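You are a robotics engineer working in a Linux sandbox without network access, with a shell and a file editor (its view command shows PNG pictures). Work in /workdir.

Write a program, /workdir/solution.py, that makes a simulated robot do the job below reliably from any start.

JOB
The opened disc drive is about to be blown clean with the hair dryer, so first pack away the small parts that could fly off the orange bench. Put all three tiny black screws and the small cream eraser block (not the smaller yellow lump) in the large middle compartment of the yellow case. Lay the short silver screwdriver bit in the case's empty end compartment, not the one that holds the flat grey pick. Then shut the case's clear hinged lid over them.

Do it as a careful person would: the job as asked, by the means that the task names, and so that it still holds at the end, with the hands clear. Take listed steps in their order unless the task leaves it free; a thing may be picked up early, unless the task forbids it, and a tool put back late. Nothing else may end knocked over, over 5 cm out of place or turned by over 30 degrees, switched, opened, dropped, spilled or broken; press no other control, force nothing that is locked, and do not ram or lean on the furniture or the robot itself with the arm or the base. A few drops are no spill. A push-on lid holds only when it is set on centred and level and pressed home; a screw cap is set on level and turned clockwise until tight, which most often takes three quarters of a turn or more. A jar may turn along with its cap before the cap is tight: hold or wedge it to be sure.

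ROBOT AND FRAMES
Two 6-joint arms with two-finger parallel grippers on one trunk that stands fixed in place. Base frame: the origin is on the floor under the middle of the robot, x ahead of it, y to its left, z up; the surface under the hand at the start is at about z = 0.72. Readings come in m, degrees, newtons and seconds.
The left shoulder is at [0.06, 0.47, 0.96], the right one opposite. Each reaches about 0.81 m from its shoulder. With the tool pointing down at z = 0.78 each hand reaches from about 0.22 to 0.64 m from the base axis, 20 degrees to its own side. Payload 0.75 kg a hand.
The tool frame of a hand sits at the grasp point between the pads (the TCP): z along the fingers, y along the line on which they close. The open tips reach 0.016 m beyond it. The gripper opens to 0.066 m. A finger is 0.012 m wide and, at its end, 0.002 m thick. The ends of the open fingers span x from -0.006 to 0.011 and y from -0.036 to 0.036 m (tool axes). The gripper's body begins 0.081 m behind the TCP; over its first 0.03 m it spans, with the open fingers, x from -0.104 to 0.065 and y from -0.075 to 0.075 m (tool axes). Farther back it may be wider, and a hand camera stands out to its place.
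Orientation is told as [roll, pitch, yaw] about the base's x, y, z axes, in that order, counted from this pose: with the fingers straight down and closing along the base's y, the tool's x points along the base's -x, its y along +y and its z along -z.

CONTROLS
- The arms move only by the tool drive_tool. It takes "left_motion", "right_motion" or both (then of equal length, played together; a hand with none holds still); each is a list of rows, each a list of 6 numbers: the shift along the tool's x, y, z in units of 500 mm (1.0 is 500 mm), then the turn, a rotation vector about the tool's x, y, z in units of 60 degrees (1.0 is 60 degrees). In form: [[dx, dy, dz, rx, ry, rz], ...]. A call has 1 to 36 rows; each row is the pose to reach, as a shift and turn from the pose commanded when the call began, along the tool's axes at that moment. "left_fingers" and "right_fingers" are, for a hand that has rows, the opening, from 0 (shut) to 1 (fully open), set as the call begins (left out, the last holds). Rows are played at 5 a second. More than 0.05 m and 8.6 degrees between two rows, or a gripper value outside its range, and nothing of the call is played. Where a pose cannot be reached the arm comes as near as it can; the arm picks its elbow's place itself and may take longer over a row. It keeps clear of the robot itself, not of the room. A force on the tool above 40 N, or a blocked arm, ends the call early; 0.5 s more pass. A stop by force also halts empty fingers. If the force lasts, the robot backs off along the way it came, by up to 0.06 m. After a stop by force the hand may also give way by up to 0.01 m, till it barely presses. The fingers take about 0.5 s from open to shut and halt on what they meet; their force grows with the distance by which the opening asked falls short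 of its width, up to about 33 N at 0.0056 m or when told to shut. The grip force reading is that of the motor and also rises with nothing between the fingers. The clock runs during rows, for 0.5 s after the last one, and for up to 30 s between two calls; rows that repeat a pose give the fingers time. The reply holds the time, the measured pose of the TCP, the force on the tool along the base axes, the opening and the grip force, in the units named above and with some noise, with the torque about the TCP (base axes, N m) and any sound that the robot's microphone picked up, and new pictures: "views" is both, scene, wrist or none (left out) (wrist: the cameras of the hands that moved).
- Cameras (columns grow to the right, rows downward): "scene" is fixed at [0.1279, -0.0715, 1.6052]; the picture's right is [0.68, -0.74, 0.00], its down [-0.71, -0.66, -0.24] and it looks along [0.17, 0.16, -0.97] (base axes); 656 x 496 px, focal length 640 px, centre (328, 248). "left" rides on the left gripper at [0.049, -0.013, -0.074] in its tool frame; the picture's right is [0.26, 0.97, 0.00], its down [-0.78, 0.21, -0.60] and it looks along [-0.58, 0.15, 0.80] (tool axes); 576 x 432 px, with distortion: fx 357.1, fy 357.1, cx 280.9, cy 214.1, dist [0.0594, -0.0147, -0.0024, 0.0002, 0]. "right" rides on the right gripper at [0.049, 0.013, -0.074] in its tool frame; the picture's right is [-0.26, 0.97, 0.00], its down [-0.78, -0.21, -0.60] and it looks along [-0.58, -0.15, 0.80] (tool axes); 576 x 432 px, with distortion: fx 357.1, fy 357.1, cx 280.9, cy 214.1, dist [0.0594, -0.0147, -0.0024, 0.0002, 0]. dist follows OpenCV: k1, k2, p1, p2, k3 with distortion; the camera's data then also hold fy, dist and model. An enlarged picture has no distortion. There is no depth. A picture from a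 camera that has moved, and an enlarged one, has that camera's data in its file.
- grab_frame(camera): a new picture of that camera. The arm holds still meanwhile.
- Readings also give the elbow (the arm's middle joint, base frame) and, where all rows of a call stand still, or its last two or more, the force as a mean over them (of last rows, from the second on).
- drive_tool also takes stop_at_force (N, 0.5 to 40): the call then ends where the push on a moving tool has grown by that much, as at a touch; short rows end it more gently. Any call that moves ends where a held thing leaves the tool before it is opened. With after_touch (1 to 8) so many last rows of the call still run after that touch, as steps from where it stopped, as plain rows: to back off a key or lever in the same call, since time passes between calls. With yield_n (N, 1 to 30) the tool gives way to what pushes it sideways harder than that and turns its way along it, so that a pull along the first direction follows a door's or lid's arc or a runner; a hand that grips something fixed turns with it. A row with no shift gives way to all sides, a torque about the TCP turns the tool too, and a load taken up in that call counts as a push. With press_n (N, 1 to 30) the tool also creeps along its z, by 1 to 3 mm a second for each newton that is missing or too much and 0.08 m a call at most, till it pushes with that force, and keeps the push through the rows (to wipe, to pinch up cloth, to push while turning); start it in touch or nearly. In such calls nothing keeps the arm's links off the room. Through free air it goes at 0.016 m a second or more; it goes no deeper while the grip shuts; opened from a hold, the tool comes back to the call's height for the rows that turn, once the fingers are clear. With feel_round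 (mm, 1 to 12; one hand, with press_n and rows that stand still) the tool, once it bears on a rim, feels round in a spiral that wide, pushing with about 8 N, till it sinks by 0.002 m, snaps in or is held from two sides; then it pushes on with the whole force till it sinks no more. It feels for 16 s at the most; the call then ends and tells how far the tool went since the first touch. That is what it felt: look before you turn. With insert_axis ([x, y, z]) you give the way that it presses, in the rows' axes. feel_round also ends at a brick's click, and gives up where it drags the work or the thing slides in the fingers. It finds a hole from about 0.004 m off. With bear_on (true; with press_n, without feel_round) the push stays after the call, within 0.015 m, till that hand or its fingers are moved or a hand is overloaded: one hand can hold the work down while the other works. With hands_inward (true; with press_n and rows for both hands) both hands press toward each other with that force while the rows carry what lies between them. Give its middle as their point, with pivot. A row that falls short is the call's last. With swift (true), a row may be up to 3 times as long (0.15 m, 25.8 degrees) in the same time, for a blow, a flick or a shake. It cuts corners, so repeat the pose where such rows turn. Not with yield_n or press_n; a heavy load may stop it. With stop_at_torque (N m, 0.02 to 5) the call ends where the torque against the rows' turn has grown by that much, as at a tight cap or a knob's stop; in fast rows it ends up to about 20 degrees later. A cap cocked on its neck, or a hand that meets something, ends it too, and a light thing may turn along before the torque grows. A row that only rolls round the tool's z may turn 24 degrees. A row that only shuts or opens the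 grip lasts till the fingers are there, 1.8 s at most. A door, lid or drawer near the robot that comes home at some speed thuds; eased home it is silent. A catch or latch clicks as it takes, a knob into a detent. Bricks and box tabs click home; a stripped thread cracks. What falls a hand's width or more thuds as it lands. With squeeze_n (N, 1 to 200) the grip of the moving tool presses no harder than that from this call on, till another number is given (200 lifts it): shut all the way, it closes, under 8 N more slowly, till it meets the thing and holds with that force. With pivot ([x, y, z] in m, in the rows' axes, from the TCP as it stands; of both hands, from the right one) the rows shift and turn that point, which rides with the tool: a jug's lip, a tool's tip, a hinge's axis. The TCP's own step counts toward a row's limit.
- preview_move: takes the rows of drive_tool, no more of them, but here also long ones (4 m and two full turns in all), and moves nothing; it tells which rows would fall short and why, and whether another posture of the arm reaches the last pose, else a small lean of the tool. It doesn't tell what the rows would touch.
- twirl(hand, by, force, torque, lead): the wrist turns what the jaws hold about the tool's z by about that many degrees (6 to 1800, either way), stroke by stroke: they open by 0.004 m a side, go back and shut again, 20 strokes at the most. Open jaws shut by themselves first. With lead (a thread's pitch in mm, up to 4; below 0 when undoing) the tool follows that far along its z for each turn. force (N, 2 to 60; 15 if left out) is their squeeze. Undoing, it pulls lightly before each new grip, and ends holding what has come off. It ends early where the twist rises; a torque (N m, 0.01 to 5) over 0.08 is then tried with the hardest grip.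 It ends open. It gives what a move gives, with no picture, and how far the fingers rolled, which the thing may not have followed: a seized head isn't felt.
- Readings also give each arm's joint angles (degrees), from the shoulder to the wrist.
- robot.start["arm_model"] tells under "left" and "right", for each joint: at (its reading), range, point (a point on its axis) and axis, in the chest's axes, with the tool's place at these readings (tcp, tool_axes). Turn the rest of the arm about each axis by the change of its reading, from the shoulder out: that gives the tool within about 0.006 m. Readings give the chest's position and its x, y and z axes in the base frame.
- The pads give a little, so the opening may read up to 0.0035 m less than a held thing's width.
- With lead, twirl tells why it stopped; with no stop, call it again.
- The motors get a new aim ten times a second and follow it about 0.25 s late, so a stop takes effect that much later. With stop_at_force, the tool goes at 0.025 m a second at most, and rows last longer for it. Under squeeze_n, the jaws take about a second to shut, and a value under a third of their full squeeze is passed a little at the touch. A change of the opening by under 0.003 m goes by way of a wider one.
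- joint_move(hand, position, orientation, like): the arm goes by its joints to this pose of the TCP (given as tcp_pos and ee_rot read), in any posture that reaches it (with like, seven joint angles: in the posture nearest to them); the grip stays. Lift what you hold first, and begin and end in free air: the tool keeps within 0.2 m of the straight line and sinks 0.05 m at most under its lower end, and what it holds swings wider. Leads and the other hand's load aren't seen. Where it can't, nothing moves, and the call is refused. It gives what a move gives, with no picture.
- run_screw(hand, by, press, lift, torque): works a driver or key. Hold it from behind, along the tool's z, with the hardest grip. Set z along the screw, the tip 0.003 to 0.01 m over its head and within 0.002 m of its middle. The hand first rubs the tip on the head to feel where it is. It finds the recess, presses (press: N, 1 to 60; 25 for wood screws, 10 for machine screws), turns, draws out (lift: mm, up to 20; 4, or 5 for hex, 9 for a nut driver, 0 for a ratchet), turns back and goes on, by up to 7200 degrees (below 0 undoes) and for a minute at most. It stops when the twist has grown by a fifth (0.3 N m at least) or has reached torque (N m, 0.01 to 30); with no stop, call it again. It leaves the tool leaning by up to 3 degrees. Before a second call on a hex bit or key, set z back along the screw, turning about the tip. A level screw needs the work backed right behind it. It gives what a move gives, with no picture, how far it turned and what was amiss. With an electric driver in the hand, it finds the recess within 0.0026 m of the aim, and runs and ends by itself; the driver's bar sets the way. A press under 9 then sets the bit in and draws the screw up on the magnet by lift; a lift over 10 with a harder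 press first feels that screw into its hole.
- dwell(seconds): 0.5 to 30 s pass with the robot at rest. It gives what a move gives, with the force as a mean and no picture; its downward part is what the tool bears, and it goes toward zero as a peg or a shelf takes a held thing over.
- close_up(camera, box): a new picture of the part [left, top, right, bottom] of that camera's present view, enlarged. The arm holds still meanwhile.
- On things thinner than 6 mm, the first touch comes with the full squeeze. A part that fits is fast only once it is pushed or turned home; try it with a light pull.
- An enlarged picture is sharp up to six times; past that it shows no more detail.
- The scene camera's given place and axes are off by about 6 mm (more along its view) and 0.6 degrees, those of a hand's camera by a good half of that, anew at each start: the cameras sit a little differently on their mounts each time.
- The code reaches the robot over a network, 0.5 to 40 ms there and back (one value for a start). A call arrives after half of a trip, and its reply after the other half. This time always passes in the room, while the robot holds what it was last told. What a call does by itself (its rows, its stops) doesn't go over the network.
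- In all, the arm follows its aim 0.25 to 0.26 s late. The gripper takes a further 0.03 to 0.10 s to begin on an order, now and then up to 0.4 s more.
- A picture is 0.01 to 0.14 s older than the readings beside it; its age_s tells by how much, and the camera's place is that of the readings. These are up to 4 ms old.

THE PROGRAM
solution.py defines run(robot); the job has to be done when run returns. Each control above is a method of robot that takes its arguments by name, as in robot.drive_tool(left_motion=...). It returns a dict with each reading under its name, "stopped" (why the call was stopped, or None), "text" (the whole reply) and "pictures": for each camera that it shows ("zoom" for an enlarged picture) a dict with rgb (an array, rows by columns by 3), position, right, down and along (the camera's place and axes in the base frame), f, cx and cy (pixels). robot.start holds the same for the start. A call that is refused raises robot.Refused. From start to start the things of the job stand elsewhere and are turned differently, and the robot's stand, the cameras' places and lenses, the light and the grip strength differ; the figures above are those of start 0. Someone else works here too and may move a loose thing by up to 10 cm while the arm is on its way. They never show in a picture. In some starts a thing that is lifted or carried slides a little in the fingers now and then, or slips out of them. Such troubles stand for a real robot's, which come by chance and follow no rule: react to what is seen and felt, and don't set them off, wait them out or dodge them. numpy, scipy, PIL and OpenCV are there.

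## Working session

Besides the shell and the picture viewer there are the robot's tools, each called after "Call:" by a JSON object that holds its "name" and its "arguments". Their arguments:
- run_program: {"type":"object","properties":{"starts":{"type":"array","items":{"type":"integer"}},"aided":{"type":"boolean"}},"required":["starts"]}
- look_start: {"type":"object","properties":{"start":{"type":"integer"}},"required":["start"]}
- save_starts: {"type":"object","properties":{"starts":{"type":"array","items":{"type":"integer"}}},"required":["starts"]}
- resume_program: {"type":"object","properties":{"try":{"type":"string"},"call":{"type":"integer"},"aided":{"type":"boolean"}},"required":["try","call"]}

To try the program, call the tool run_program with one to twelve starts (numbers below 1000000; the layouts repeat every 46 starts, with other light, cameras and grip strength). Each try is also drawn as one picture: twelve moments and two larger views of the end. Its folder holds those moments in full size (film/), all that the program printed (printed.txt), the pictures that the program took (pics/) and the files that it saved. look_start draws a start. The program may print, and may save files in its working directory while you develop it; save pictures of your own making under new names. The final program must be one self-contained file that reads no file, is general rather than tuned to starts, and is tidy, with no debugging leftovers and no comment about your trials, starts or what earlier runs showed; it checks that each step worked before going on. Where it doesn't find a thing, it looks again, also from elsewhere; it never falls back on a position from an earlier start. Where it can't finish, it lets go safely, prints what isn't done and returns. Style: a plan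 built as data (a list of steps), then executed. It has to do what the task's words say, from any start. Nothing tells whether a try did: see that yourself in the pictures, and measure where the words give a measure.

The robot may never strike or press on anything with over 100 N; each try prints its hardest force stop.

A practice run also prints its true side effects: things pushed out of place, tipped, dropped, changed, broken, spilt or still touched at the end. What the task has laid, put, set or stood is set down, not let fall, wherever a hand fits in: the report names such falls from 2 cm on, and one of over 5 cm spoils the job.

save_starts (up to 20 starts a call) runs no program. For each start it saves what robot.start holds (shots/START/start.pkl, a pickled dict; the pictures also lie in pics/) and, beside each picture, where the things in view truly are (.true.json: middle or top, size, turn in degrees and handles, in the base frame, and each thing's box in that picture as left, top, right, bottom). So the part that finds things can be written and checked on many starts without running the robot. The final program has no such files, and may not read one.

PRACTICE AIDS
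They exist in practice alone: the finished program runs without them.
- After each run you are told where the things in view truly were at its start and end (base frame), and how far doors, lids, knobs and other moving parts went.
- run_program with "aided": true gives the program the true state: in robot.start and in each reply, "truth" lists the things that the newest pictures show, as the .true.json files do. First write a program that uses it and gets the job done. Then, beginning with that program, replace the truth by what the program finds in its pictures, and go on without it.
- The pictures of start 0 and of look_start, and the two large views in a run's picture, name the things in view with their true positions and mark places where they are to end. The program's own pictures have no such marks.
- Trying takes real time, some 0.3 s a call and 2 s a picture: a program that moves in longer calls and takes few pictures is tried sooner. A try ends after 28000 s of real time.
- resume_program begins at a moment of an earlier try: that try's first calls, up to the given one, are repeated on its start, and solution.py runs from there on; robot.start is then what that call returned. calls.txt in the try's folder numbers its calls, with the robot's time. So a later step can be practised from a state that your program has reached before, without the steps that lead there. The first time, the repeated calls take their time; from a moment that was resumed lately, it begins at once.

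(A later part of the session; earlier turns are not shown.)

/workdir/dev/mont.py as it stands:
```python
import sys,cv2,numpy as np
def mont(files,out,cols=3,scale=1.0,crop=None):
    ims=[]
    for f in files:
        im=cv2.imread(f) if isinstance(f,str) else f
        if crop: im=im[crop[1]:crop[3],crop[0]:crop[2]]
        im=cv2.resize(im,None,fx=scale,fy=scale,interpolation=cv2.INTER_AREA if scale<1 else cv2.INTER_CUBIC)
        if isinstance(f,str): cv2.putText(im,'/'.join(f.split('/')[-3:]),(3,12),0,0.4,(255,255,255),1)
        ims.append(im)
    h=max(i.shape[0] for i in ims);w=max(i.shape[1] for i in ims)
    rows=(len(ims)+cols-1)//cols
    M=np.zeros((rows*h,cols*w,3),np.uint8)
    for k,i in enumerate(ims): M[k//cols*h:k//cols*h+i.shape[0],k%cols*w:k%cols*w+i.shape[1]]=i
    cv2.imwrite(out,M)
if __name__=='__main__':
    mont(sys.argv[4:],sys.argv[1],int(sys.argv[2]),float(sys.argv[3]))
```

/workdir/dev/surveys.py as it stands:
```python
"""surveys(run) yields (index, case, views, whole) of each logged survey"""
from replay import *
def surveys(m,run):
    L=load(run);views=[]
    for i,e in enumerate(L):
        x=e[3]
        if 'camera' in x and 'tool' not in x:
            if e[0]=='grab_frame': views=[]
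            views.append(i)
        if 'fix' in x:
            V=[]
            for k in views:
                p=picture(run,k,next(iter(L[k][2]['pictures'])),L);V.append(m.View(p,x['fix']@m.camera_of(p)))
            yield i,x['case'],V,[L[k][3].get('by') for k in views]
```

Call:
{"name": "run_program", "arguments": {"starts": [248,21,285,101,102,103,104,105,106,107,108,117]}}

```text
start 248: the program ran to its end; ended at 362 s after 231 calls; force stops 0; side effects: none; picture: runs/040_start248/film.png
truly, at the start (base frame, m): screw case middle well top [0.375, -0.072, 0.723], turned -90.0 degrees; laptop screw middle [0.446, -0.194, 0.723], turned -179.0 degrees; eraser middle [0.343, 0.014, 0.723], turned -174.0 degrees; driver bit middle [0.407, 0.002, 0.723], turned 135.0 degrees; screw case near well top [0.333, -0.072, 0.723], turned -90.0 degrees; clear case lid middle [0.38, -0.126, 0.774], turned to 110.0 degrees (shut 0.0, open 180.0); screw case middle [0.38, -0.07, 0.729], turned -90.0 degrees; prying pick middle [0.424, -0.055, 0.724], turned -90.0 degrees; hair dryer cord middle [0.493, -0.253, 0.726]; mains tester middle [0.623, -0.211, 0.727], turned 5.0 degrees; flat screwdriver middle [0.665, -0.221, 0.729], turned 12.0 degrees; near memory clip middle [0.617, -0.038, 0.748], turned to 0.0 degrees (shut 0.0, open 4.0); red meter plug middle [0.551, 0.316, 0.758], turned -102.0 degrees; test lead middle [0.507, 0.325, 0.73]; rosin lump middle [0.592, -0.443, 0.744], turned -90.0 degrees; memory module middle [0.651, -0.03, 0.746], turned -85.0 degrees
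truly, at the end (base frame, m): screw case middle well top [0.376, -0.07, 0.723], turned -90.0 degrees; eraser middle [0.368, -0.09, 0.726], turned -1.0 degrees; driver bit middle [0.334, -0.071, 0.726], turned -90.0 degrees; screw case near well top [0.334, -0.07, 0.723], turned -90.0 degrees; clear case lid middle [0.381, -0.069, 0.739], turned to -0.0 degrees (shut 0.0, open 180.0); network plug middle [0.503, 0.356, 0.724], turned -137.0 degrees; test lead middle [0.507, 0.325, 0.73]; hair dryer cord middle [0.493, -0.253, 0.726]; black meter plug middle [0.568, 0.396, 0.758], turned -102.0 degrees; red meter plug middle [0.551, 0.316, 0.758], turned -102.0 degrees; phone plug middle [0.52, 0.518, 0.726], turned 98.0 degrees; white network cable middle [0.547, 0.482, 0.736]; white usb lead middle [0.551, 0.479, 0.734]; usb plug middle [0.561, 0.492, 0.731], turned 88.0 degrees; range dial middle [0.587, 0.352, 0.756], turned to -0.0 degrees (shut 0.0, open 330.0); charger cable middle [0.551, 0.529, 0.726]
truly, parts that move: clear case lid turns from 0 (shut) to 180 (open) degrees: 110 at the start, -0 to 110.1 on the way, -0 at the end; near memory clip turns from 0 (shut) to 4 (open) degrees: 0 at the start, 0 to 0 on the way, 0 at the end; range dial turns from 0 (shut) to 330 (open) degrees: -0 at the start, -0 to -0 on the way, -0 at the end; black laptop lid turns from 0 (shut) to 125 (open) degrees: -0 at the start, -0 to -0 on the way, -0 at the end; far memory clip turns from 0 (shut) to 4 (open) degrees: 0 at the start, 0 to 0 on the way, 0 at the end; laser sled slides from 0 (shut) to 16 (open) mm: 0 at the start, 0 to 0 on the way, 0 at the end; drive spindle turns from 0 (shut) to 360 (open) degrees: -0 at the start, -0 to -0 on the way, -0 at the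 end; zero knob turns from -90 (shut) to 90 (open) degrees: -0 at the start, -0 to -0 on the way, -0 at the end
The screws, the eraser and the bit are packed and the lid is shut.

start 21: the program ran to its end; ended at 324 s after 188 calls; force stops 0; side effects: none; picture: runs/040_start21/film.png
truly, at the start (base frame, m): screw case middle well top [0.457, 0.002, 0.723], turned -45.0 degrees; laptop screw middle [0.428, -0.209, 0.723], turned 29.0 degrees; eraser middle [0.305, 0.161, 0.723], turned -1.0 degrees; driver bit middle [0.284, -0.056, 0.723], turned 105.0 degrees; screw case near well top [0.428, -0.027, 0.723], turned -45.0 degrees; clear case lid middle [0.499, -0.033, 0.774], turned to 110.0 degrees (shut 0.0, open 180.0); laser sled middle [0.565, 0.333, 0.76], slid to 0.0 (shut 0.0, open 0.016); near memory clip middle [0.604, 0.198, 0.748], turned to 0.0 degrees (shut 0.0, open 4.0); drive spindle middle [0.602, 0.324, 0.76], turned to -0.0 degrees (shut 0.0, open 360.0); memory module middle [0.623, 0.227, 0.746], turned -40.0 degrees; disc tray middle [0.593, 0.339, 0.756], slid to 0.0 (shut 0.0, open 0.095); disc drive middle [0.603, 0.323, 0.758], turned -56.0 degrees; prying pick middle [0.48, 0.048, 0.724], turned -45.0 degrees; opened laptop middle [0.612, 0.231, 0.74], turned -40.0 degrees; black laptop lid middle [0.611, 0.23, 0.723], turned to -0.0 degrees (shut 0.0, open 125.0); far memory clip middle [0.649, 0.251, 0.748], turned to 0.0 degrees (shut 0.0, open 4.0)
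truly, at the end (base frame, m): screw case middle well top [0.451, 0.003, 0.723], turned -45.0 degrees; eraser middle [0.459, -0.01, 0.726], turned 45.0 degrees; driver bit middle [0.421, -0.022, 0.726], turned -45.0 degrees; screw case near well top [0.422, -0.026, 0.723], turned -45.0 degrees; clear case lid middle [0.454, 0.007, 0.739], turned to -0.0 degrees (shut 0.0, open 180.0); red meter plug middle [0.307, 0.401, 0.758], turned -57.0 degrees; range dial middle [0.307, 0.452, 0.756], turned to -0.0 degrees (shut 0.0, open 330.0); test lead middle [0.313, 0.475, 0.748]; test lead middle [0.27, 0.377, 0.73]; multimeter middle [0.34, 0.471, 0.737], turned -57.0 degrees; network plug middle [0.245, 0.395, 0.724], turned -92.0 degrees; white usb lead middle [0.192, 0.516, 0.734]; white network cable middle [0.187, 0.516, 0.736]; laser sled middle [0.565, 0.333, 0.76], slid to 0.0 (shut 0.0, open 0.016); disc tray middle [0.593, 0.339, 0.756], slid to 0.0 (shut 0.0, open 0.095); drive spindle middle [0.602, 0.324, 0.76], turned to -0.0 degrees (shut 0.0, open 360.0)
truly, parts that move: clear case lid turns from 0 (shut) to 180 (open) degrees: 110 at the start, -0 to 110.4 on the way, -0 at the end; laser sled slides from 0 (shut) to 16 (open) mm: 0 at the start, 0 to 0 on the way, 0 at the end; near memory clip turns from 0 (shut) to 4 (open) degrees: 0 at the start, 0 to 0 on the way, 0 at the end; drive spindle turns from 0 (shut) to 360 (open) degrees: -0 at the start, -0 to -0 on the way, -0 at the end; disc tray slides from 0 (shut) to 95 (open) mm: 0 at the start, 0 to 0 on the way, 0 at the end; black laptop lid turns from 0 (shut) to 125 (open) degrees: -0 at the start, -0 to -0 on the way, -0 at the end; far memory clip turns from 0 (shut) to 4 (open) degrees: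 0 at the start, 0 to 0 on the way, 0 at the end; range dial turns from 0 (shut) to 330 (open) degrees: -0 at the start, -0 to -0 on the way, -0 at the end
The screws, the eraser and the bit are packed and the lid is shut.

start 285: the program ran to its end; ended at 338 s after 233 calls; force stops 0; side effects: none; picture: runs/040_start285/film.png
truly, at the start (base frame, m): screw case middle well top [0.457, 0.002, 0.723], turned -45.0 degrees; laptop screw middle [0.549, -0.141, 0.723], turned -106.0 degrees; eraser middle [0.401, 0.066, 0.723], turned -51.0 degrees; driver bit middle [0.238, 0.115, 0.723], turned 154.0 degrees; screw case near well top [0.428, -0.027, 0.723], turned -45.0 degrees; clear case lid middle [0.499, -0.033, 0.774], turned to 110.0 degrees (shut 0.0, open 180.0); prying pick middle [0.48, 0.048, 0.724], turned -45.0 degrees; near memory clip middle [0.604, 0.198, 0.748], turned to 0.0 degrees (shut 0.0, open 4.0); laser sled middle [0.565, 0.333, 0.76], slid to 0.0 (shut 0.0, open 0.016); memory module middle [0.623, 0.227, 0.746], turned -40.0 degrees; screw case middle [0.46, 0.007, 0.729], turned -45.0 degrees; drive spindle middle [0.602, 0.324, 0.76], turned to -0.0 degrees (shut 0.0, open 360.0); opened laptop middle [0.612, 0.231, 0.74], turned -40.0 degrees; disc tray middle [0.593, 0.339, 0.756], slid to 0.0 (shut 0.0, open 0.095); disc drive middle [0.603, 0.323, 0.758], turned -56.0 degrees; red meter plug middle [0.307, 0.401, 0.758], turned -57.0 degrees
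truly, at the end (base frame, m): screw case middle well top [0.455, 0.002, 0.723], turned -45.0 degrees; eraser middle [0.465, -0.015, 0.726], turned -134.0 degrees; driver bit middle [0.427, -0.025, 0.726], turned -46.0 degrees; screw case near well top [0.426, -0.027, 0.723], turned -45.0 degrees; clear case lid middle [0.458, 0.006, 0.739], turned to -0.0 degrees (shut 0.0, open 180.0); red meter plug middle [0.307, 0.401, 0.758], turned -57.0 degrees; range dial middle [0.307, 0.452, 0.756], turned to -0.0 degrees (shut 0.0, open 330.0); zero knob middle [0.351, 0.433, 0.755], turned to -0.0 degrees (shut -90.0, open 90.0); test lead middle [0.27, 0.377, 0.73]; test lead middle [0.313, 0.475, 0.748]; network plug middle [0.245, 0.395, 0.724], turned -92.0 degrees; multimeter middle [0.34, 0.471, 0.737], turned -57.0 degrees; white usb lead middle [0.192, 0.516, 0.734]; white network cable middle [0.187, 0.516, 0.736]; charger cable middle [0.157, 0.552, 0.726]; laser sled middle [0.565, 0.333, 0.76], slid to 0.0 (shut 0.0, open 0.016)
truly, parts that move: clear case lid turns from 0 (shut) to 180 (open) degrees: 110 at the start, -0 to 110.1 on the way, -0 at the end; near memory clip turns from 0 (shut) to 4 (open) degrees: 0 at the start, 0 to 0 on the way, 0 at the end; laser sled slides from 0 (shut) to 16 (open) mm: 0 at the start, 0 to 0 on the way, 0 at the end; drive spindle turns from 0 (shut) to 360 (open) degrees: -0 at the start, -0 to -0 on the way, -0 at the end; disc tray slides from 0 (shut) to 95 (open) mm: 0 at the start, 0 to 0 on the way, 0 at the end; range dial turns from 0 (shut) to 330 (open) degrees: -0 at the start, -0 to -0 on the way, -0 at the end; zero knob turns from -90 (shut) to 90 (open) degrees: -0 at the start, -0 to -0 on the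 way, -0 at the end; black laptop lid turns from 0 (shut) to 125 (open) degrees: -0 at the start, -0 to -0 on the way, -0 at the end
The screws, the eraser and the bit are packed and the lid is shut.

start 101: the program ran to its end; ended at 357 s after 245 calls; force stops 0; side effects: none; picture: runs/040_start101/film.png
truly, at the start (base frame, m): screw case middle well top [0.457, 0.002, 0.723], turned -45.0 degrees; eraser middle [0.401, 0.066, 0.723], turned -51.0 degrees; driver bit middle [0.238, 0.115, 0.723], turned 154.0 degrees; screw case near well top [0.428, -0.027, 0.723], turned -45.0 degrees; clear case lid middle [0.499, -0.033, 0.774], turned to 110.0 degrees (shut 0.0, open 180.0); screw case middle [0.46, 0.007, 0.729], turned -45.0 degrees; prying pick middle [0.48, 0.048, 0.724], turned -45.0 degrees; red meter plug middle [0.307, 0.401, 0.758], turned -57.0 degrees; laser sled middle [0.565, 0.333, 0.76], slid to 0.0 (shut 0.0, open 0.016); test lead middle [0.27, 0.377, 0.73]; near memory clip middle [0.604, 0.198, 0.748], turned to 0.0 degrees (shut 0.0, open 4.0); zero knob middle [0.351, 0.433, 0.755], turned to -0.0 degrees (shut -90.0, open 90.0); hair dryer cord middle [0.669, -0.042, 0.726]; drive spindle middle [0.602, 0.324, 0.76], turned to -0.0 degrees (shut 0.0, open 360.0); memory module middle [0.623, 0.227, 0.746], turned -40.0 degrees; disc tray middle [0.593, 0.339, 0.756], slid to 0.0 (shut 0.0, open 0.095)
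truly, at the end (base frame, m): screw case middle well top [0.457, 0.002, 0.723], turned -45.0 degrees; eraser middle [0.466, -0.014, 0.726], turned -135.0 degrees; driver bit middle [0.427, -0.022, 0.726], turned -45.0 degrees; screw case near well top [0.427, -0.027, 0.723], turned -45.0 degrees; clear case lid middle [0.46, 0.006, 0.739], turned to -0.0 degrees (shut 0.0, open 180.0); red meter plug middle [0.307, 0.401, 0.758], turned -57.0 degrees; range dial middle [0.307, 0.452, 0.756], turned to -0.0 degrees (shut 0.0, open 330.0); black meter plug middle [0.263, 0.47, 0.758], turned -57.0 degrees; zero knob middle [0.351, 0.433, 0.755], turned to -0.0 degrees (shut -90.0, open 90.0); test lead middle [0.313, 0.475, 0.748]; test lead middle [0.27, 0.377, 0.73]; network plug middle [0.245, 0.395, 0.724], turned -92.0 degrees; multimeter middle [0.34, 0.471, 0.737], turned -57.0 degrees; white usb lead middle [0.192, 0.516, 0.734]; phone plug middle [0.282, 0.529, 0.723], turned -40.0 degrees; white network cable middle [0.187, 0.516, 0.736]
truly, parts that move: clear case lid turns from 0 (shut) to 180 (open) degrees: 110 at the start, -0 to 110.1 on the way, -0 at the end; laser sled slides from 0 (shut) to 16 (open) mm: 0 at the start, 0 to 0 on the way, 0 at the end; near memory clip turns from 0 (shut) to 4 (open) degrees: 0 at the start, 0 to 0 on the way, 0 at the end; zero knob turns from -90 (shut) to 90 (open) degrees: -0 at the start, -0 to -0 on the way, -0 at the end; drive spindle turns from 0 (shut) to 360 (open) degrees: -0 at the start, -0 to -0 on the way, -0 at the end; disc tray slides from 0 (shut) to 95 (open) mm: 0 at the start, 0 to 0 on the way, 0 at the end; range dial turns from 0 (shut) to 330 (open) degrees: -0 at the start, -0 to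 -0 on the way, -0 at the end; black laptop lid turns from 0 (shut) to 125 (open) degrees: -0 at the start, -0 to -0 on the way, -0 at the end
Could not lay the bit in the empty end compartment at this attempt: the bit is not where it was seen.
The screws, the eraser and the bit are packed and the lid is shut.

start 102: the program ran to its end; ended at 336 s after 217 calls; force stops 0; side effects: none; picture: runs/040_start102/film.png
truly, at the start (base frame, m): screw case middle well top [0.375, -0.072, 0.723], turned -90.0 degrees; eraser middle [0.33, 0.101, 0.723], turned 90.0 degrees; driver bit middle [0.376, 0.114, 0.723], turned 50.0 degrees; screw case near well top [0.333, -0.072, 0.723], turned -90.0 degrees; clear case lid middle [0.38, -0.126, 0.774], turned to 110.0 degrees (shut 0.0, open 180.0); screw case middle [0.38, -0.07, 0.729], turned -90.0 degrees; prying pick middle [0.424, -0.055, 0.724], turned -90.0 degrees; hair dryer cord middle [0.493, -0.253, 0.726]; mains tester middle [0.622, -0.211, 0.727], turned 5.0 degrees; near memory clip middle [0.617, -0.038, 0.748], turned to 0.0 degrees (shut 0.0, open 4.0); flat screwdriver middle [0.665, -0.221, 0.729], turned 11.0 degrees; red meter plug middle [0.551, 0.316, 0.758], turned -102.0 degrees; memory module middle [0.651, -0.03, 0.746], turned -85.0 degrees; test lead middle [0.507, 0.325, 0.73]; opened laptop middle [0.646, -0.019, 0.74], turned -85.0 degrees; black laptop lid middle [0.645, -0.019, 0.723], turned to -0.0 degrees (shut 0.0, open 125.0)
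truly, at the end (base frame, m): screw case middle well top [0.376, -0.07, 0.723], turned -90.0 degrees; eraser middle [0.365, -0.086, 0.726], turned 1.0 degrees; driver bit middle [0.337, -0.069, 0.726], turned -91.0 degrees; screw case near well top [0.334, -0.07, 0.723], turned -90.0 degrees; clear case lid middle [0.381, -0.07, 0.739], turned to -0.0 degrees (shut 0.0, open 180.0); network plug middle [0.503, 0.356, 0.724], turned -137.0 degrees; test lead middle [0.507, 0.325, 0.73]; hair dryer cord middle [0.493, -0.253, 0.726]; red meter plug middle [0.551, 0.316, 0.758], turned -102.0 degrees; white network cable middle [0.548, 0.482, 0.736]; white usb lead middle [0.551, 0.479, 0.734]; range dial middle [0.587, 0.352, 0.756], turned to -0.0 degrees (shut 0.0, open 330.0); rosin lump middle [0.592, -0.443, 0.744], turned -90.0 degrees; charger cable middle [0.551, 0.529, 0.726]; test lead middle [0.607, 0.364, 0.748]; zero knob middle [0.604, 0.308, 0.755], turned to -0.0 degrees (shut -90.0, open 90.0)
truly, parts that move: clear case lid turns from 0 (shut) to 180 (open) degrees: 110 at the start, -0 to 110.1 on the way, -0 at the end; near memory clip turns from 0 (shut) to 4 (open) degrees: 0 at the start, 0 to 0 on the way, 0 at the end; black laptop lid turns from 0 (shut) to 125 (open) degrees: -0 at the start, -0 to -0 on the way, -0 at the end; range dial turns from 0 (shut) to 330 (open) degrees: -0 at the start, -0 to -0 on the way, -0 at the end; zero knob turns from -90 (shut) to 90 (open) degrees: -0 at the start, -0 to -0 on the way, -0 at the end; silver laptop lid turns from 0 (shut) to 130 (open) degrees: -0 at the start, -0 to -0 on the way, -0 at the end; far memory clip turns from 0 (shut) to 4 (open) degrees: 0 at the start, 0 to 0 on the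 way, 0 at the end; laser sled slides from 0 (shut) to 16 (open) mm: 0 at the start, 0 to 0 on the way, 0 at the end
Could not put the third screw in the middle compartment at this attempt: the right arm stopped: stopped in row 4 (right hand): the held thing left the tool; the commanded pose is now the measured one.
The screws, the eraser and the bit are packed and the lid is shut.

start 103: the program ran to its end; ended at 398 s after 284 calls; force stops 0; side effects: none; picture: runs/040_start103/film.png
truly, at the start (base frame, m): screw case middle well top [0.475, -0.072, 0.723], turned -90.0 degrees; eraser middle [0.43, 0.124, 0.723], turned 30.0 degrees; driver bit middle [0.45, 0.079, 0.723], turned 126.0 degrees; screw case near well top [0.433, -0.072, 0.723], turned -90.0 degrees; clear case lid middle [0.48, -0.126, 0.774], turned to 110.0 degrees (shut 0.0, open 180.0); screw case middle [0.48, -0.07, 0.729], turned -90.0 degrees; prying pick middle [0.524, -0.055, 0.724], turned -90.0 degrees; hair dryer cord middle [0.593, -0.253, 0.726]; test lead middle [0.607, 0.325, 0.73]; mains tester middle [0.722, -0.211, 0.727], turned 5.0 degrees; flat screwdriver middle [0.765, -0.221, 0.729], turned 11.0 degrees; red meter plug middle [0.651, 0.316, 0.758], turned -102.0 degrees; network plug middle [0.603, 0.356, 0.724], turned -137.0 degrees
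truly, at the end (base frame, m): screw case middle well top [0.473, -0.068, 0.723], turned -89.0 degrees; eraser middle [0.467, -0.091, 0.726], turned 178.0 degrees; driver bit middle [0.433, -0.068, 0.726], turned 91.0 degrees; screw case near well top [0.431, -0.069, 0.723], turned -89.0 degrees; clear case lid middle [0.478, -0.067, 0.739], turned to -0.0 degrees (shut 0.0, open 180.0); floor fan vanes middle [0.283, -0.664, 0.99], turned to 0.0 degrees (shut 0.0, open 180.0); network plug middle [0.603, 0.356, 0.724], turned -137.0 degrees; hair dryer cord middle [0.593, -0.253, 0.726]; test lead middle [0.607, 0.325, 0.73]
truly, parts that move: clear case lid turns from 0 (shut) to 180 (open) degrees: 110 at the start, -0 to 110.2 on the way, -0 at the end; near memory clip turns from 0 (shut) to 4 (open) degrees: 0 at the start, 0 to 0 on the way, 0 at the end; black laptop lid turns from 0 (shut) to 125 (open) degrees: -0 at the start, -0 to -0 on the way, -0 at the end; far memory clip turns from 0 (shut) to 4 (open) degrees: 0 at the start, 0 to 0 on the way, 0 at the end; laser sled slides from 0 (shut) to 16 (open) mm: 0 at the start, 0 to 0 on the way, 0 at the end; drive spindle turns from 0 (shut) to 360 (open) degrees: -0 at the start, -0 to -0 on the way, -0 at the end; silver laptop lid turns from 0 (shut) to 130 (open) degrees: -0 at the start, -0 to -0 on the way, -0 at the end; tweezer arm turns from 0 (shut) to 3 (open) degrees: -0 at the start, -0 to -0 on the way, -0 at the end
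Could not put the third screw in the middle compartment at this attempt: the screw is not where it was seen.
Could not put the third screw in the middle compartment at this attempt: the fingers do not feel the screw.
The screws, the eraser and the bit are packed and the lid is shut.

start 104: the program ran to its end; ended at 519 s after 274 calls; force stops 0; side effects: none; picture: runs/040_start104/film.png
truly, at the start (base frame, m): laptop screw middle [0.525, 0.147, 0.723], turned 147.0 degrees; screw case middle well top [0.475, -0.072, 0.723], turned -90.0 degrees; laptop screw middle [0.428, -0.165, 0.723], turned -5.0 degrees; eraser middle [0.508, 0.038, 0.723], turned 65.0 degrees; driver bit middle [0.426, -0.01, 0.723], turned 175.0 degrees; screw case near well top [0.433, -0.072, 0.723], turned -90.0 degrees; clear case lid middle [0.48, -0.126, 0.774], turned to 110.0 degrees (shut 0.0, open 180.0); screw case middle [0.48, -0.07, 0.729], turned -90.0 degrees; prying pick middle [0.524, -0.055, 0.724], turned -90.0 degrees; test lead middle [0.607, 0.325, 0.73]; red meter plug middle [0.651, 0.316, 0.758], turned -102.0 degrees; network plug middle [0.603, 0.356, 0.724], turned -137.0 degrees; hair dryer cord middle [0.593, -0.253, 0.726]; zero knob middle [0.704, 0.308, 0.755], turned to -0.0 degrees (shut -90.0, open 90.0); range dial middle [0.687, 0.352, 0.756], turned to -0.0 degrees (shut 0.0, open 330.0); black meter plug middle [0.668, 0.396, 0.758], turned -102.0 degrees
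truly, at the end (base frame, m): laptop screw middle [0.494, -0.064, 0.725], turned -3.0 degrees; screw case middle well top [0.474, -0.071, 0.723], turned -90.0 degrees; eraser middle [0.464, -0.09, 0.726], turned -2.0 degrees; driver bit middle [0.427, -0.072, 0.726], turned -89.0 degrees; screw case near well top [0.432, -0.071, 0.723], turned -90.0 degrees; clear case lid middle [0.479, -0.071, 0.739], turned to -0.0 degrees (shut 0.0, open 180.0); floor fan vanes middle [0.283, -0.664, 0.99], turned to 0.0 degrees (shut 0.0, open 180.0); network plug middle [0.603, 0.356, 0.724], turned -137.0 degrees; test lead middle [0.607, 0.325, 0.73]; hair dryer cord middle [0.593, -0.253, 0.726]; red meter plug middle [0.651, 0.316, 0.758], turned -102.0 degrees; phone plug middle [0.62, 0.517, 0.726], turned 98.0 degrees; black meter plug middle [0.668, 0.396, 0.758], turned -102.0 degrees; white network cable middle [0.648, 0.482, 0.736]
truly, parts that move: clear case lid turns from 0 (shut) to 180 (open) degrees: 110 at the start, -0 to 110.1 on the way, -0 at the end; zero knob turns from -90 (shut) to 90 (open) degrees: -0 at the start, -0 to -0 on the way, -0 at the end; range dial turns from 0 (shut) to 330 (open) degrees: -0 at the start, -0 to -0 on the way, -0 at the end; near memory clip turns from 0 (shut) to 4 (open) degrees: 0 at the start, 0 to 0 on the way, 0 at the end; black laptop lid turns from 0 (shut) to 125 (open) degrees: -0 at the start, -0 to -0 on the way, -0 at the end; far memory clip turns from 0 (shut) to 4 (open) degrees: 0 at the start, 0 to 0 on the way, 0 at the end; laser sled slides from 0 (shut) to 16 (open) mm: 0 at the start, 0 to 0 on the way, 0 at the end; drive spindle turns from 0 (shut) to 360 (open) degrees: -0 at the start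, -0 to -0 on the way, -0 at the end
The screws, the eraser and the bit are packed and the lid is shut.

start 105: the program ran to its end; ended at 347 s after 227 calls; force stops 0; side effects: none; picture: runs/040_start105/film.png
truly, at the start (base frame, m): screw case middle well top [0.375, -0.072, 0.723], turned -90.0 degrees; eraser middle [0.383, 0.098, 0.723], turned -121.0 degrees; driver bit middle [0.432, 0.044, 0.723], turned 120.0 degrees; screw case near well top [0.333, -0.072, 0.723], turned -90.0 degrees; clear case lid middle [0.38, -0.126, 0.774], turned to 110.0 degrees (shut 0.0, open 180.0); red meter plug middle [0.551, 0.316, 0.758], turned -102.0 degrees; test lead middle [0.507, 0.325, 0.73]; screw case middle [0.38, -0.07, 0.729], turned -90.0 degrees; prying pick middle [0.424, -0.055, 0.724], turned -90.0 degrees; zero knob middle [0.604, 0.308, 0.755], turned to -0.0 degrees (shut -90.0, open 90.0); range dial middle [0.587, 0.352, 0.756], turned to -0.0 degrees (shut 0.0, open 330.0); hair dryer cord middle [0.493, -0.253, 0.726]; black meter plug middle [0.568, 0.396, 0.758], turned -102.0 degrees; test lead middle [0.607, 0.364, 0.748]; laser sled middle [0.685, 0.085, 0.76], slid to 0.0 (shut 0.0, open 0.016); multimeter middle [0.623, 0.343, 0.737], turned -102.0 degrees
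truly, at the end (base frame, m): screw case middle well top [0.373, -0.071, 0.723], turned -90.0 degrees; eraser middle [0.367, -0.091, 0.726], turned 2.0 degrees; driver bit middle [0.333, -0.068, 0.726], turned 90.0 degrees; screw case near well top [0.331, -0.071, 0.723], turned -90.0 degrees; clear case lid middle [0.378, -0.07, 0.739], turned to -0.0 degrees (shut 0.0, open 180.0); network plug middle [0.503, 0.356, 0.724], turned -137.0 degrees; test lead middle [0.507, 0.325, 0.73]; hair dryer cord middle [0.493, -0.253, 0.726]; red meter plug middle [0.551, 0.316, 0.758], turned -102.0 degrees; black meter plug middle [0.568, 0.396, 0.758], turned -102.0 degrees; phone plug middle [0.52, 0.517, 0.726], turned 98.0 degrees; white network cable middle [0.548, 0.482, 0.736]; white usb lead middle [0.551, 0.479, 0.734]; rosin lump middle [0.592, -0.443, 0.744], turned -90.0 degrees; range dial middle [0.587, 0.352, 0.756], turned to -0.0 degrees (shut 0.0, open 330.0); charger cable middle [0.551, 0.529, 0.726]
truly, parts that move: clear case lid turns from 0 (shut) to 180 (open) degrees: 110 at the start, -0 to 110.1 on the way, -0 at the end; zero knob turns from -90 (shut) to 90 (open) degrees: -0 at the start, -0 to -0 on the way, -0 at the end; range dial turns from 0 (shut) to 330 (open) degrees: -0 at the start, -0 to -0 on the way, -0 at the end; laser sled slides from 0 (shut) to 16 (open) mm: 0 at the start, 0 to 0 on the way, 0 at the end; near memory clip turns from 0 (shut) to 4 (open) degrees: 0 at the start, 0 to 0 on the way, 0 at the end; black laptop lid turns from 0 (shut) to 125 (open) degrees: -0 at the start, -0 to -0 on the way, -0 at the end; far memory clip turns from 0 (shut) to 4 (open) degrees: 0 at the start, 0 to 0 on the way, 0 at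 the end; drive spindle turns from 0 (shut) to 360 (open) degrees: -0 at the start, -0 to -0 on the way, -0 at the end
The screws, the eraser and the bit are packed and the lid is shut.

start 106: the program ran to its end; ended at 331 s after 222 calls; force stops 0; side effects: none; picture: runs/040_start106/film.png
truly, at the start (base frame, m): screw case middle well top [0.457, 0.002, 0.723], turned -45.0 degrees; eraser middle [0.333, 0.132, 0.723], turned 83.0 degrees; driver bit middle [0.251, 0.081, 0.723], turned -98.0 degrees; screw case near well top [0.428, -0.027, 0.723], turned -45.0 degrees; clear case lid middle [0.499, -0.033, 0.774], turned to 110.0 degrees (shut 0.0, open 180.0); near memory clip middle [0.604, 0.198, 0.748], turned to 0.0 degrees (shut 0.0, open 4.0); laser sled middle [0.565, 0.333, 0.76], slid to 0.0 (shut 0.0, open 0.016); memory module middle [0.623, 0.227, 0.746], turned -40.0 degrees; prying pick middle [0.48, 0.048, 0.724], turned -45.0 degrees; drive spindle middle [0.602, 0.324, 0.76], turned to -0.0 degrees (shut 0.0, open 360.0); opened laptop middle [0.612, 0.231, 0.74], turned -40.0 degrees; disc tray middle [0.593, 0.339, 0.756], slid to 0.0 (shut 0.0, open 0.095); disc drive middle [0.603, 0.323, 0.758], turned -56.0 degrees; black laptop lid middle [0.611, 0.23, 0.723], turned to -0.0 degrees (shut 0.0, open 125.0); far memory clip middle [0.649, 0.251, 0.748], turned to 0.0 degrees (shut 0.0, open 4.0); screw case middle [0.46, 0.007, 0.729], turned -45.0 degrees
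truly, at the end (base frame, m): screw case middle well top [0.456, 0.001, 0.723], turned -45.0 degrees; eraser middle [0.462, -0.014, 0.726], turned 45.0 degrees; driver bit middle [0.422, -0.031, 0.726], turned -45.0 degrees; screw case near well top [0.427, -0.028, 0.723], turned -45.0 degrees; clear case lid middle [0.459, 0.005, 0.739], turned to -0.0 degrees (shut 0.0, open 180.0); test lead middle [0.27, 0.377, 0.73]; laser sled middle [0.565, 0.333, 0.76], slid to 0.0 (shut 0.0, open 0.016); disc tray middle [0.593, 0.339, 0.756], slid to 0.0 (shut 0.0, open 0.095); drive spindle middle [0.602, 0.324, 0.76], turned to -0.0 degrees (shut 0.0, open 360.0); hair dryer middle [0.496, 0.565, 0.754], turned -25.0 degrees; disc drive middle [0.603, 0.323, 0.758], turned -56.0 degrees; near memory clip middle [0.604, 0.198, 0.748], turned to 0.0 degrees (shut 0.0, open 4.0); jack plug middle [0.616, 0.534, 0.727], turned -79.0 degrees; memory module middle [0.623, 0.227, 0.746], turned -40.0 degrees
truly, parts that move: clear case lid turns from 0 (shut) to 180 (open) degrees: 110 at the start, -0 to 110.1 on the way, -0 at the end; near memory clip turns from 0 (shut) to 4 (open) degrees: 0 at the start, 0 to 0 on the way, 0 at the end; laser sled slides from 0 (shut) to 16 (open) mm: 0 at the start, 0 to 0 on the way, 0 at the end; drive spindle turns from 0 (shut) to 360 (open) degrees: -0 at the start, -0 to -0 on the way, -0 at the end; disc tray slides from 0 (shut) to 95 (open) mm: 0 at the start, 0 to 0 on the way, 0 at the end; black laptop lid turns from 0 (shut) to 125 (open) degrees: -0 at the start, -0 to -0 on the way, -0 at the end; far memory clip turns from 0 (shut) to 4 (open) degrees: 0 at the start, 0 to 0 on the way, 0 at the end; silver laptop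 lid turns from 0 (shut) to 130 (open) degrees: -0 at the start, -0 to -0 on the way, -0 at the end
The screws, the eraser and the bit are packed and the lid is shut.

start 107: the program ran to its end; ended at 393 s after 252 calls; force stops 0; side effects: none; picture: runs/040_start107/film.png
truly, at the start (base frame, m): screw case middle well top [0.492, 0.038, 0.723], turned -45.0 degrees; eraser middle [0.385, 0.2, 0.723], turned 3.0 degrees; driver bit middle [0.448, 0.156, 0.723], turned -48.0 degrees; screw case near well top [0.463, 0.008, 0.723], turned -45.0 degrees; clear case lid middle [0.535, 0.003, 0.774], turned to 110.0 degrees (shut 0.0, open 180.0); laser sled middle [0.601, 0.368, 0.76], slid to 0.0 (shut 0.0, open 0.016); drive spindle middle [0.638, 0.36, 0.76], turned to -0.0 degrees (shut 0.0, open 360.0); disc tray middle [0.628, 0.374, 0.756], slid to 0.0 (shut 0.0, open 0.095); near memory clip middle [0.64, 0.233, 0.748], turned to 0.0 degrees (shut 0.0, open 4.0); disc drive middle [0.639, 0.358, 0.758], turned -56.0 degrees; memory module middle [0.659, 0.262, 0.746], turned -40.0 degrees; opened laptop middle [0.647, 0.266, 0.74], turned -40.0 degrees; black laptop lid middle [0.646, 0.266, 0.723], turned to -0.0 degrees (shut 0.0, open 125.0); far memory clip middle [0.685, 0.286, 0.748], turned to 0.0 degrees (shut 0.0, open 4.0); red meter plug middle [0.343, 0.436, 0.758], turned -57.0 degrees; zero knob middle [0.386, 0.468, 0.755], turned to -0.0 degrees (shut -90.0, open 90.0)
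truly, at the end (base frame, m): screw case middle well top [0.491, 0.039, 0.723], turned -46.0 degrees; eraser middle [0.499, 0.022, 0.726], turned -135.0 degrees; driver bit middle [0.46, 0.014, 0.726], turned -45.0 degrees; screw case near well top [0.462, 0.01, 0.723], turned -46.0 degrees; clear case lid middle [0.494, 0.043, 0.739], turned to -0.0 degrees (shut 0.0, open 180.0); red meter plug middle [0.343, 0.436, 0.758], turned -57.0 degrees; range dial middle [0.343, 0.488, 0.756], turned to -0.0 degrees (shut 0.0, open 330.0); test lead middle [0.306, 0.412, 0.73]; zero knob middle [0.386, 0.468, 0.755], turned to -0.0 degrees (shut -90.0, open 90.0); network plug middle [0.28, 0.43, 0.724], turned -92.0 degrees; test lead middle [0.349, 0.51, 0.748]; multimeter middle [0.375, 0.506, 0.737], turned -57.0 degrees; white network cable middle [0.223, 0.552, 0.736]; white usb lead middle [0.227, 0.551, 0.734]; usb plug middle [0.226, 0.568, 0.731], turned 133.0 degrees; test probe middle [0.349, 0.592, 0.733], turned 39.0 degrees
truly, parts that move: clear case lid turns from 0 (shut) to 180 (open) degrees: 110 at the start, -0 to 110.3 on the way, -0 at the end; laser sled slides from 0 (shut) to 16 (open) mm: 0 at the start, 0 to 0 on the way, 0 at the end; drive spindle turns from 0 (shut) to 360 (open) degrees: -0 at the start, -0 to -0 on the way, -0 at the end; disc tray slides from 0 (shut) to 95 (open) mm: 0 at the start, 0 to 0 on the way, 0 at the end; near memory clip turns from 0 (shut) to 4 (open) degrees: 0 at the start, 0 to 0 on the way, 0 at the end; black laptop lid turns from 0 (shut) to 125 (open) degrees: -0 at the start, -0 to -0 on the way, -0 at the end; far memory clip turns from 0 (shut) to 4 (open) degrees: 0 at the start, 0 to 0 on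 the way, 0 at the end; zero knob turns from -90 (shut) to 90 (open) degrees: -0 at the start, -0 to -0 on the way, -0 at the end
Could not put the eraser in the middle compartment at this attempt: the eraser is not where it was seen.
The screws, the eraser and the bit are packed and the lid is shut.

start 108: the program ran to its end; ended at 405 s after 244 calls; force stops 0; side effects: none; picture: runs/040_start108/film.png
truly, at the start (base frame, m): screw case middle well top [0.492, -0.033, 0.723], turned -45.0 degrees; laptop screw middle [0.441, -0.098, 0.723], turned -122.0 degrees; eraser middle [0.363, 0.14, 0.723], turned -157.0 degrees; driver bit middle [0.293, 0.023, 0.723], turned 74.0 degrees; screw case near well top [0.463, -0.062, 0.723], turned -45.0 degrees; clear case lid middle [0.535, -0.068, 0.774], turned to 110.0 degrees (shut 0.0, open 180.0); red meter plug middle [0.343, 0.366, 0.758], turned -57.0 degrees; zero knob middle [0.386, 0.398, 0.755], turned to -0.0 degrees (shut -90.0, open 90.0); laser sled middle [0.601, 0.297, 0.76], slid to 0.0 (shut 0.0, open 0.016); screw case middle [0.495, -0.028, 0.729], turned -45.0 degrees; test lead middle [0.306, 0.341, 0.73]; range dial middle [0.343, 0.417, 0.756], turned to -0.0 degrees (shut 0.0, open 330.0); disc tray middle [0.628, 0.303, 0.756], slid to 0.0 (shut 0.0, open 0.095); drive spindle middle [0.638, 0.289, 0.76], turned to -0.0 degrees (shut 0.0, open 360.0); disc drive middle [0.639, 0.287, 0.758], turned -56.0 degrees; multimeter middle [0.375, 0.435, 0.737], turned -57.0 degrees
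truly, at the end (base frame, m): screw case middle well top [0.491, -0.035, 0.723], turned -45.0 degrees; eraser middle [0.5, -0.052, 0.726], turned -135.0 degrees; driver bit middle [0.464, -0.065, 0.726], turned 134.0 degrees; screw case near well top [0.462, -0.064, 0.723], turned -45.0 degrees; clear case lid middle [0.494, -0.031, 0.739], turned to -0.0 degrees (shut 0.0, open 180.0); black meter plug middle [0.298, 0.435, 0.758], turned -57.0 degrees; red meter plug middle [0.343, 0.366, 0.758], turned -57.0 degrees; range dial middle [0.343, 0.417, 0.756], turned to -0.0 degrees (shut 0.0, open 330.0); test lead middle [0.349, 0.439, 0.748]; zero knob middle [0.386, 0.398, 0.755], turned to -0.0 degrees (shut -90.0, open 90.0); test lead middle [0.306, 0.341, 0.73]; network plug middle [0.28, 0.36, 0.724], turned -92.0 degrees; multimeter middle [0.375, 0.435, 0.737], turned -57.0 degrees; white network cable middle [0.223, 0.481, 0.736]; white usb lead middle [0.227, 0.481, 0.734]; phone plug middle [0.317, 0.494, 0.723], turned -40.0 degrees
truly, parts that move: clear case lid turns from 0 (shut) to 180 (open) degrees: 110 at the start, -0 to 110.1 on the way, -0 at the end; zero knob turns from -90 (shut) to 90 (open) degrees: -0 at the start, -0 to -0 on the way, -0 at the end; laser sled slides from 0 (shut) to 16 (open) mm: 0 at the start, 0 to 0 on the way, 0 at the end; range dial turns from 0 (shut) to 330 (open) degrees: -0 at the start, -0 to -0 on the way, -0 at the end; disc tray slides from 0 (shut) to 95 (open) mm: 0 at the start, 0 to 0 on the way, 0 at the end; drive spindle turns from 0 (shut) to 360 (open) degrees: -0 at the start, -0 to -0 on the way, -0 at the end; near memory clip turns from 0 (shut) to 4 (open) degrees: 0 at the start,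 0 to 0 on the way, 0 at the end; black laptop lid turns from 0 (shut) to 125 (open) degrees: -0 at the start, -0 to -0 on the way, -0 at the end
The screws, the eraser and the bit are packed and the lid is shut.

start 117: the program ran to its end; ended at 335 s after 221 calls; force stops 0; side effects: none; picture: runs/040_start117/film.png
truly, at the start (base frame, m): laptop screw middle [0.314, 0.16, 0.723], turned 147.0 degrees; screw case middle well top [0.457, 0.002, 0.723], turned -45.0 degrees; eraser middle [0.367, 0.139, 0.723], turned 32.0 degrees; driver bit middle [0.367, -0.08, 0.723], turned -175.0 degrees; screw case near well top [0.428, -0.027, 0.723], turned -45.0 degrees; clear case lid middle [0.499, -0.033, 0.774], turned to 110.0 degrees (shut 0.0, open 180.0); screw case middle [0.46, 0.007, 0.729], turned -45.0 degrees; prying pick middle [0.48, 0.048, 0.724], turned -45.0 degrees; hair dryer cord middle [0.669, -0.042, 0.726]; red meter plug middle [0.307, 0.401, 0.758], turned -57.0 degrees; near memory clip middle [0.604, 0.198, 0.748], turned to 0.0 degrees (shut 0.0, open 4.0); test lead middle [0.27, 0.377, 0.73]; laser sled middle [0.565, 0.333, 0.76], slid to 0.0 (shut 0.0, open 0.016); zero knob middle [0.351, 0.433, 0.755], turned to -0.0 degrees (shut -90.0, open 90.0); network plug middle [0.245, 0.395, 0.724], turned -92.0 degrees; memory module middle [0.623, 0.227, 0.746], turned -40.0 degrees
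truly, at the end (base frame, m): laptop screw middle [0.459, 0.021, 0.725], turned -108.0 degrees; screw case middle well top [0.456, 0.001, 0.723], turned -45.0 degrees; eraser middle [0.463, -0.014, 0.726], turned 45.0 degrees; driver bit middle [0.427, -0.024, 0.726], turned -44.0 degrees; screw case near well top [0.427, -0.028, 0.723], turned -45.0 degrees; clear case lid middle [0.459, 0.005, 0.739], turned to -0.0 degrees (shut 0.0, open 180.0); red meter plug middle [0.307, 0.401, 0.758], turned -57.0 degrees; range dial middle [0.307, 0.452, 0.756], turned to -0.0 degrees (shut 0.0, open 330.0); black meter plug middle [0.263, 0.47, 0.758], turned -57.0 degrees; zero knob middle [0.351, 0.433, 0.755], turned to -0.0 degrees (shut -90.0, open 90.0); test lead middle [0.313, 0.475, 0.748]; test lead middle [0.27, 0.377, 0.73]; network plug middle [0.245, 0.395, 0.724], turned -92.0 degrees; multimeter middle [0.34, 0.471, 0.737], turned -57.0 degrees; white usb lead middle [0.192, 0.516, 0.734]; white network cable middle [0.187, 0.516, 0.736]
truly, parts that move: clear case lid turns from 0 (shut) to 180 (open) degrees: 110 at the start, -0 to 110.1 on the way, -0 at the end; near memory clip turns from 0 (shut) to 4 (open) degrees: 0 at the start, 0 to 0 on the way, 0 at the end; laser sled slides from 0 (shut) to 16 (open) mm: 0 at the start, 0 to 0 on the way, 0 at the end; zero knob turns from -90 (shut) to 90 (open) degrees: -0 at the start, -0 to -0 on the way, -0 at the end; range dial turns from 0 (shut) to 330 (open) degrees: -0 at the start, -0 to -0 on the way, -0 at the end; black laptop lid turns from 0 (shut) to 125 (open) degrees: -0 at the start, -0 to -0 on the way, -0 at the end; far memory clip turns from 0 (shut) to 4 (open) degrees: 0 at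 the start, 0 to 0 on the way, 0 at the end
The screws, the eraser and the bit are packed and the lid is shut.
```

```bash
cd /workdir; ls; ls runs | tail -20; wc -l parts/*; cat dev/end.py; cat dev/build.sh
```

```text
dev
dev.txt
parts
pics
runs
shots
solution.py
src.py
start0
view
039_start229
039_start244
039_start245
039_start248
039_start301
039_start305
039_start313
039_start96
040_start101
040_start102
040_start103
040_start104
040_start105
040_start106
040_start107
040_start108
040_start117
040_start21
040_start248
040_start285
  224 parts/10_base.py
  156 parts/20_case.py
  158 parts/30_parts.py
   67 parts/40_room.py
  252 parts/50_arm.py
  247 parts/60_grips.py
  368 parts/70_job.py
 1472 total
"""end.py glob [cols]: the case in the last two surveys (before and after the lid)"""
import sys;sys.path.insert(0,'/workdir/dev')
from replay import *
from surveys import surveys
from mont import mont
m=module();ims=[]
for run in sorted(glob.glob('/workdir/runs/'+sys.argv[1])):
    V=[(i,case,views[1]) for i,case,views,by in surveys(m,run)]
    for i,case,v in (V[-2:] if os.environ.get('BOTH') else V[-2:-1]):
        im=np.ascontiguousarray(v.sample(m.carry(case,m.plane_grid(.072,.045,.0004,.0065)))[0][::-1,:,::-1].astype(np.uint8))
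        cv2.putText(im,f'{os.path.basename(run)} {i}',(3,12),0,.45,(255,255,255));ims.append(im)
mont(ims,'/workdir/view/a.png',int(sys.argv[2]) if sys.argv[2:] else 4,1);print(len(ims))
cd /workdir; cat parts/*.py > src.py
if [ "$1" = final ]; then cp src.py solution.py; else cat src.py dev/wrap.py $1 > solution.py; fi
```

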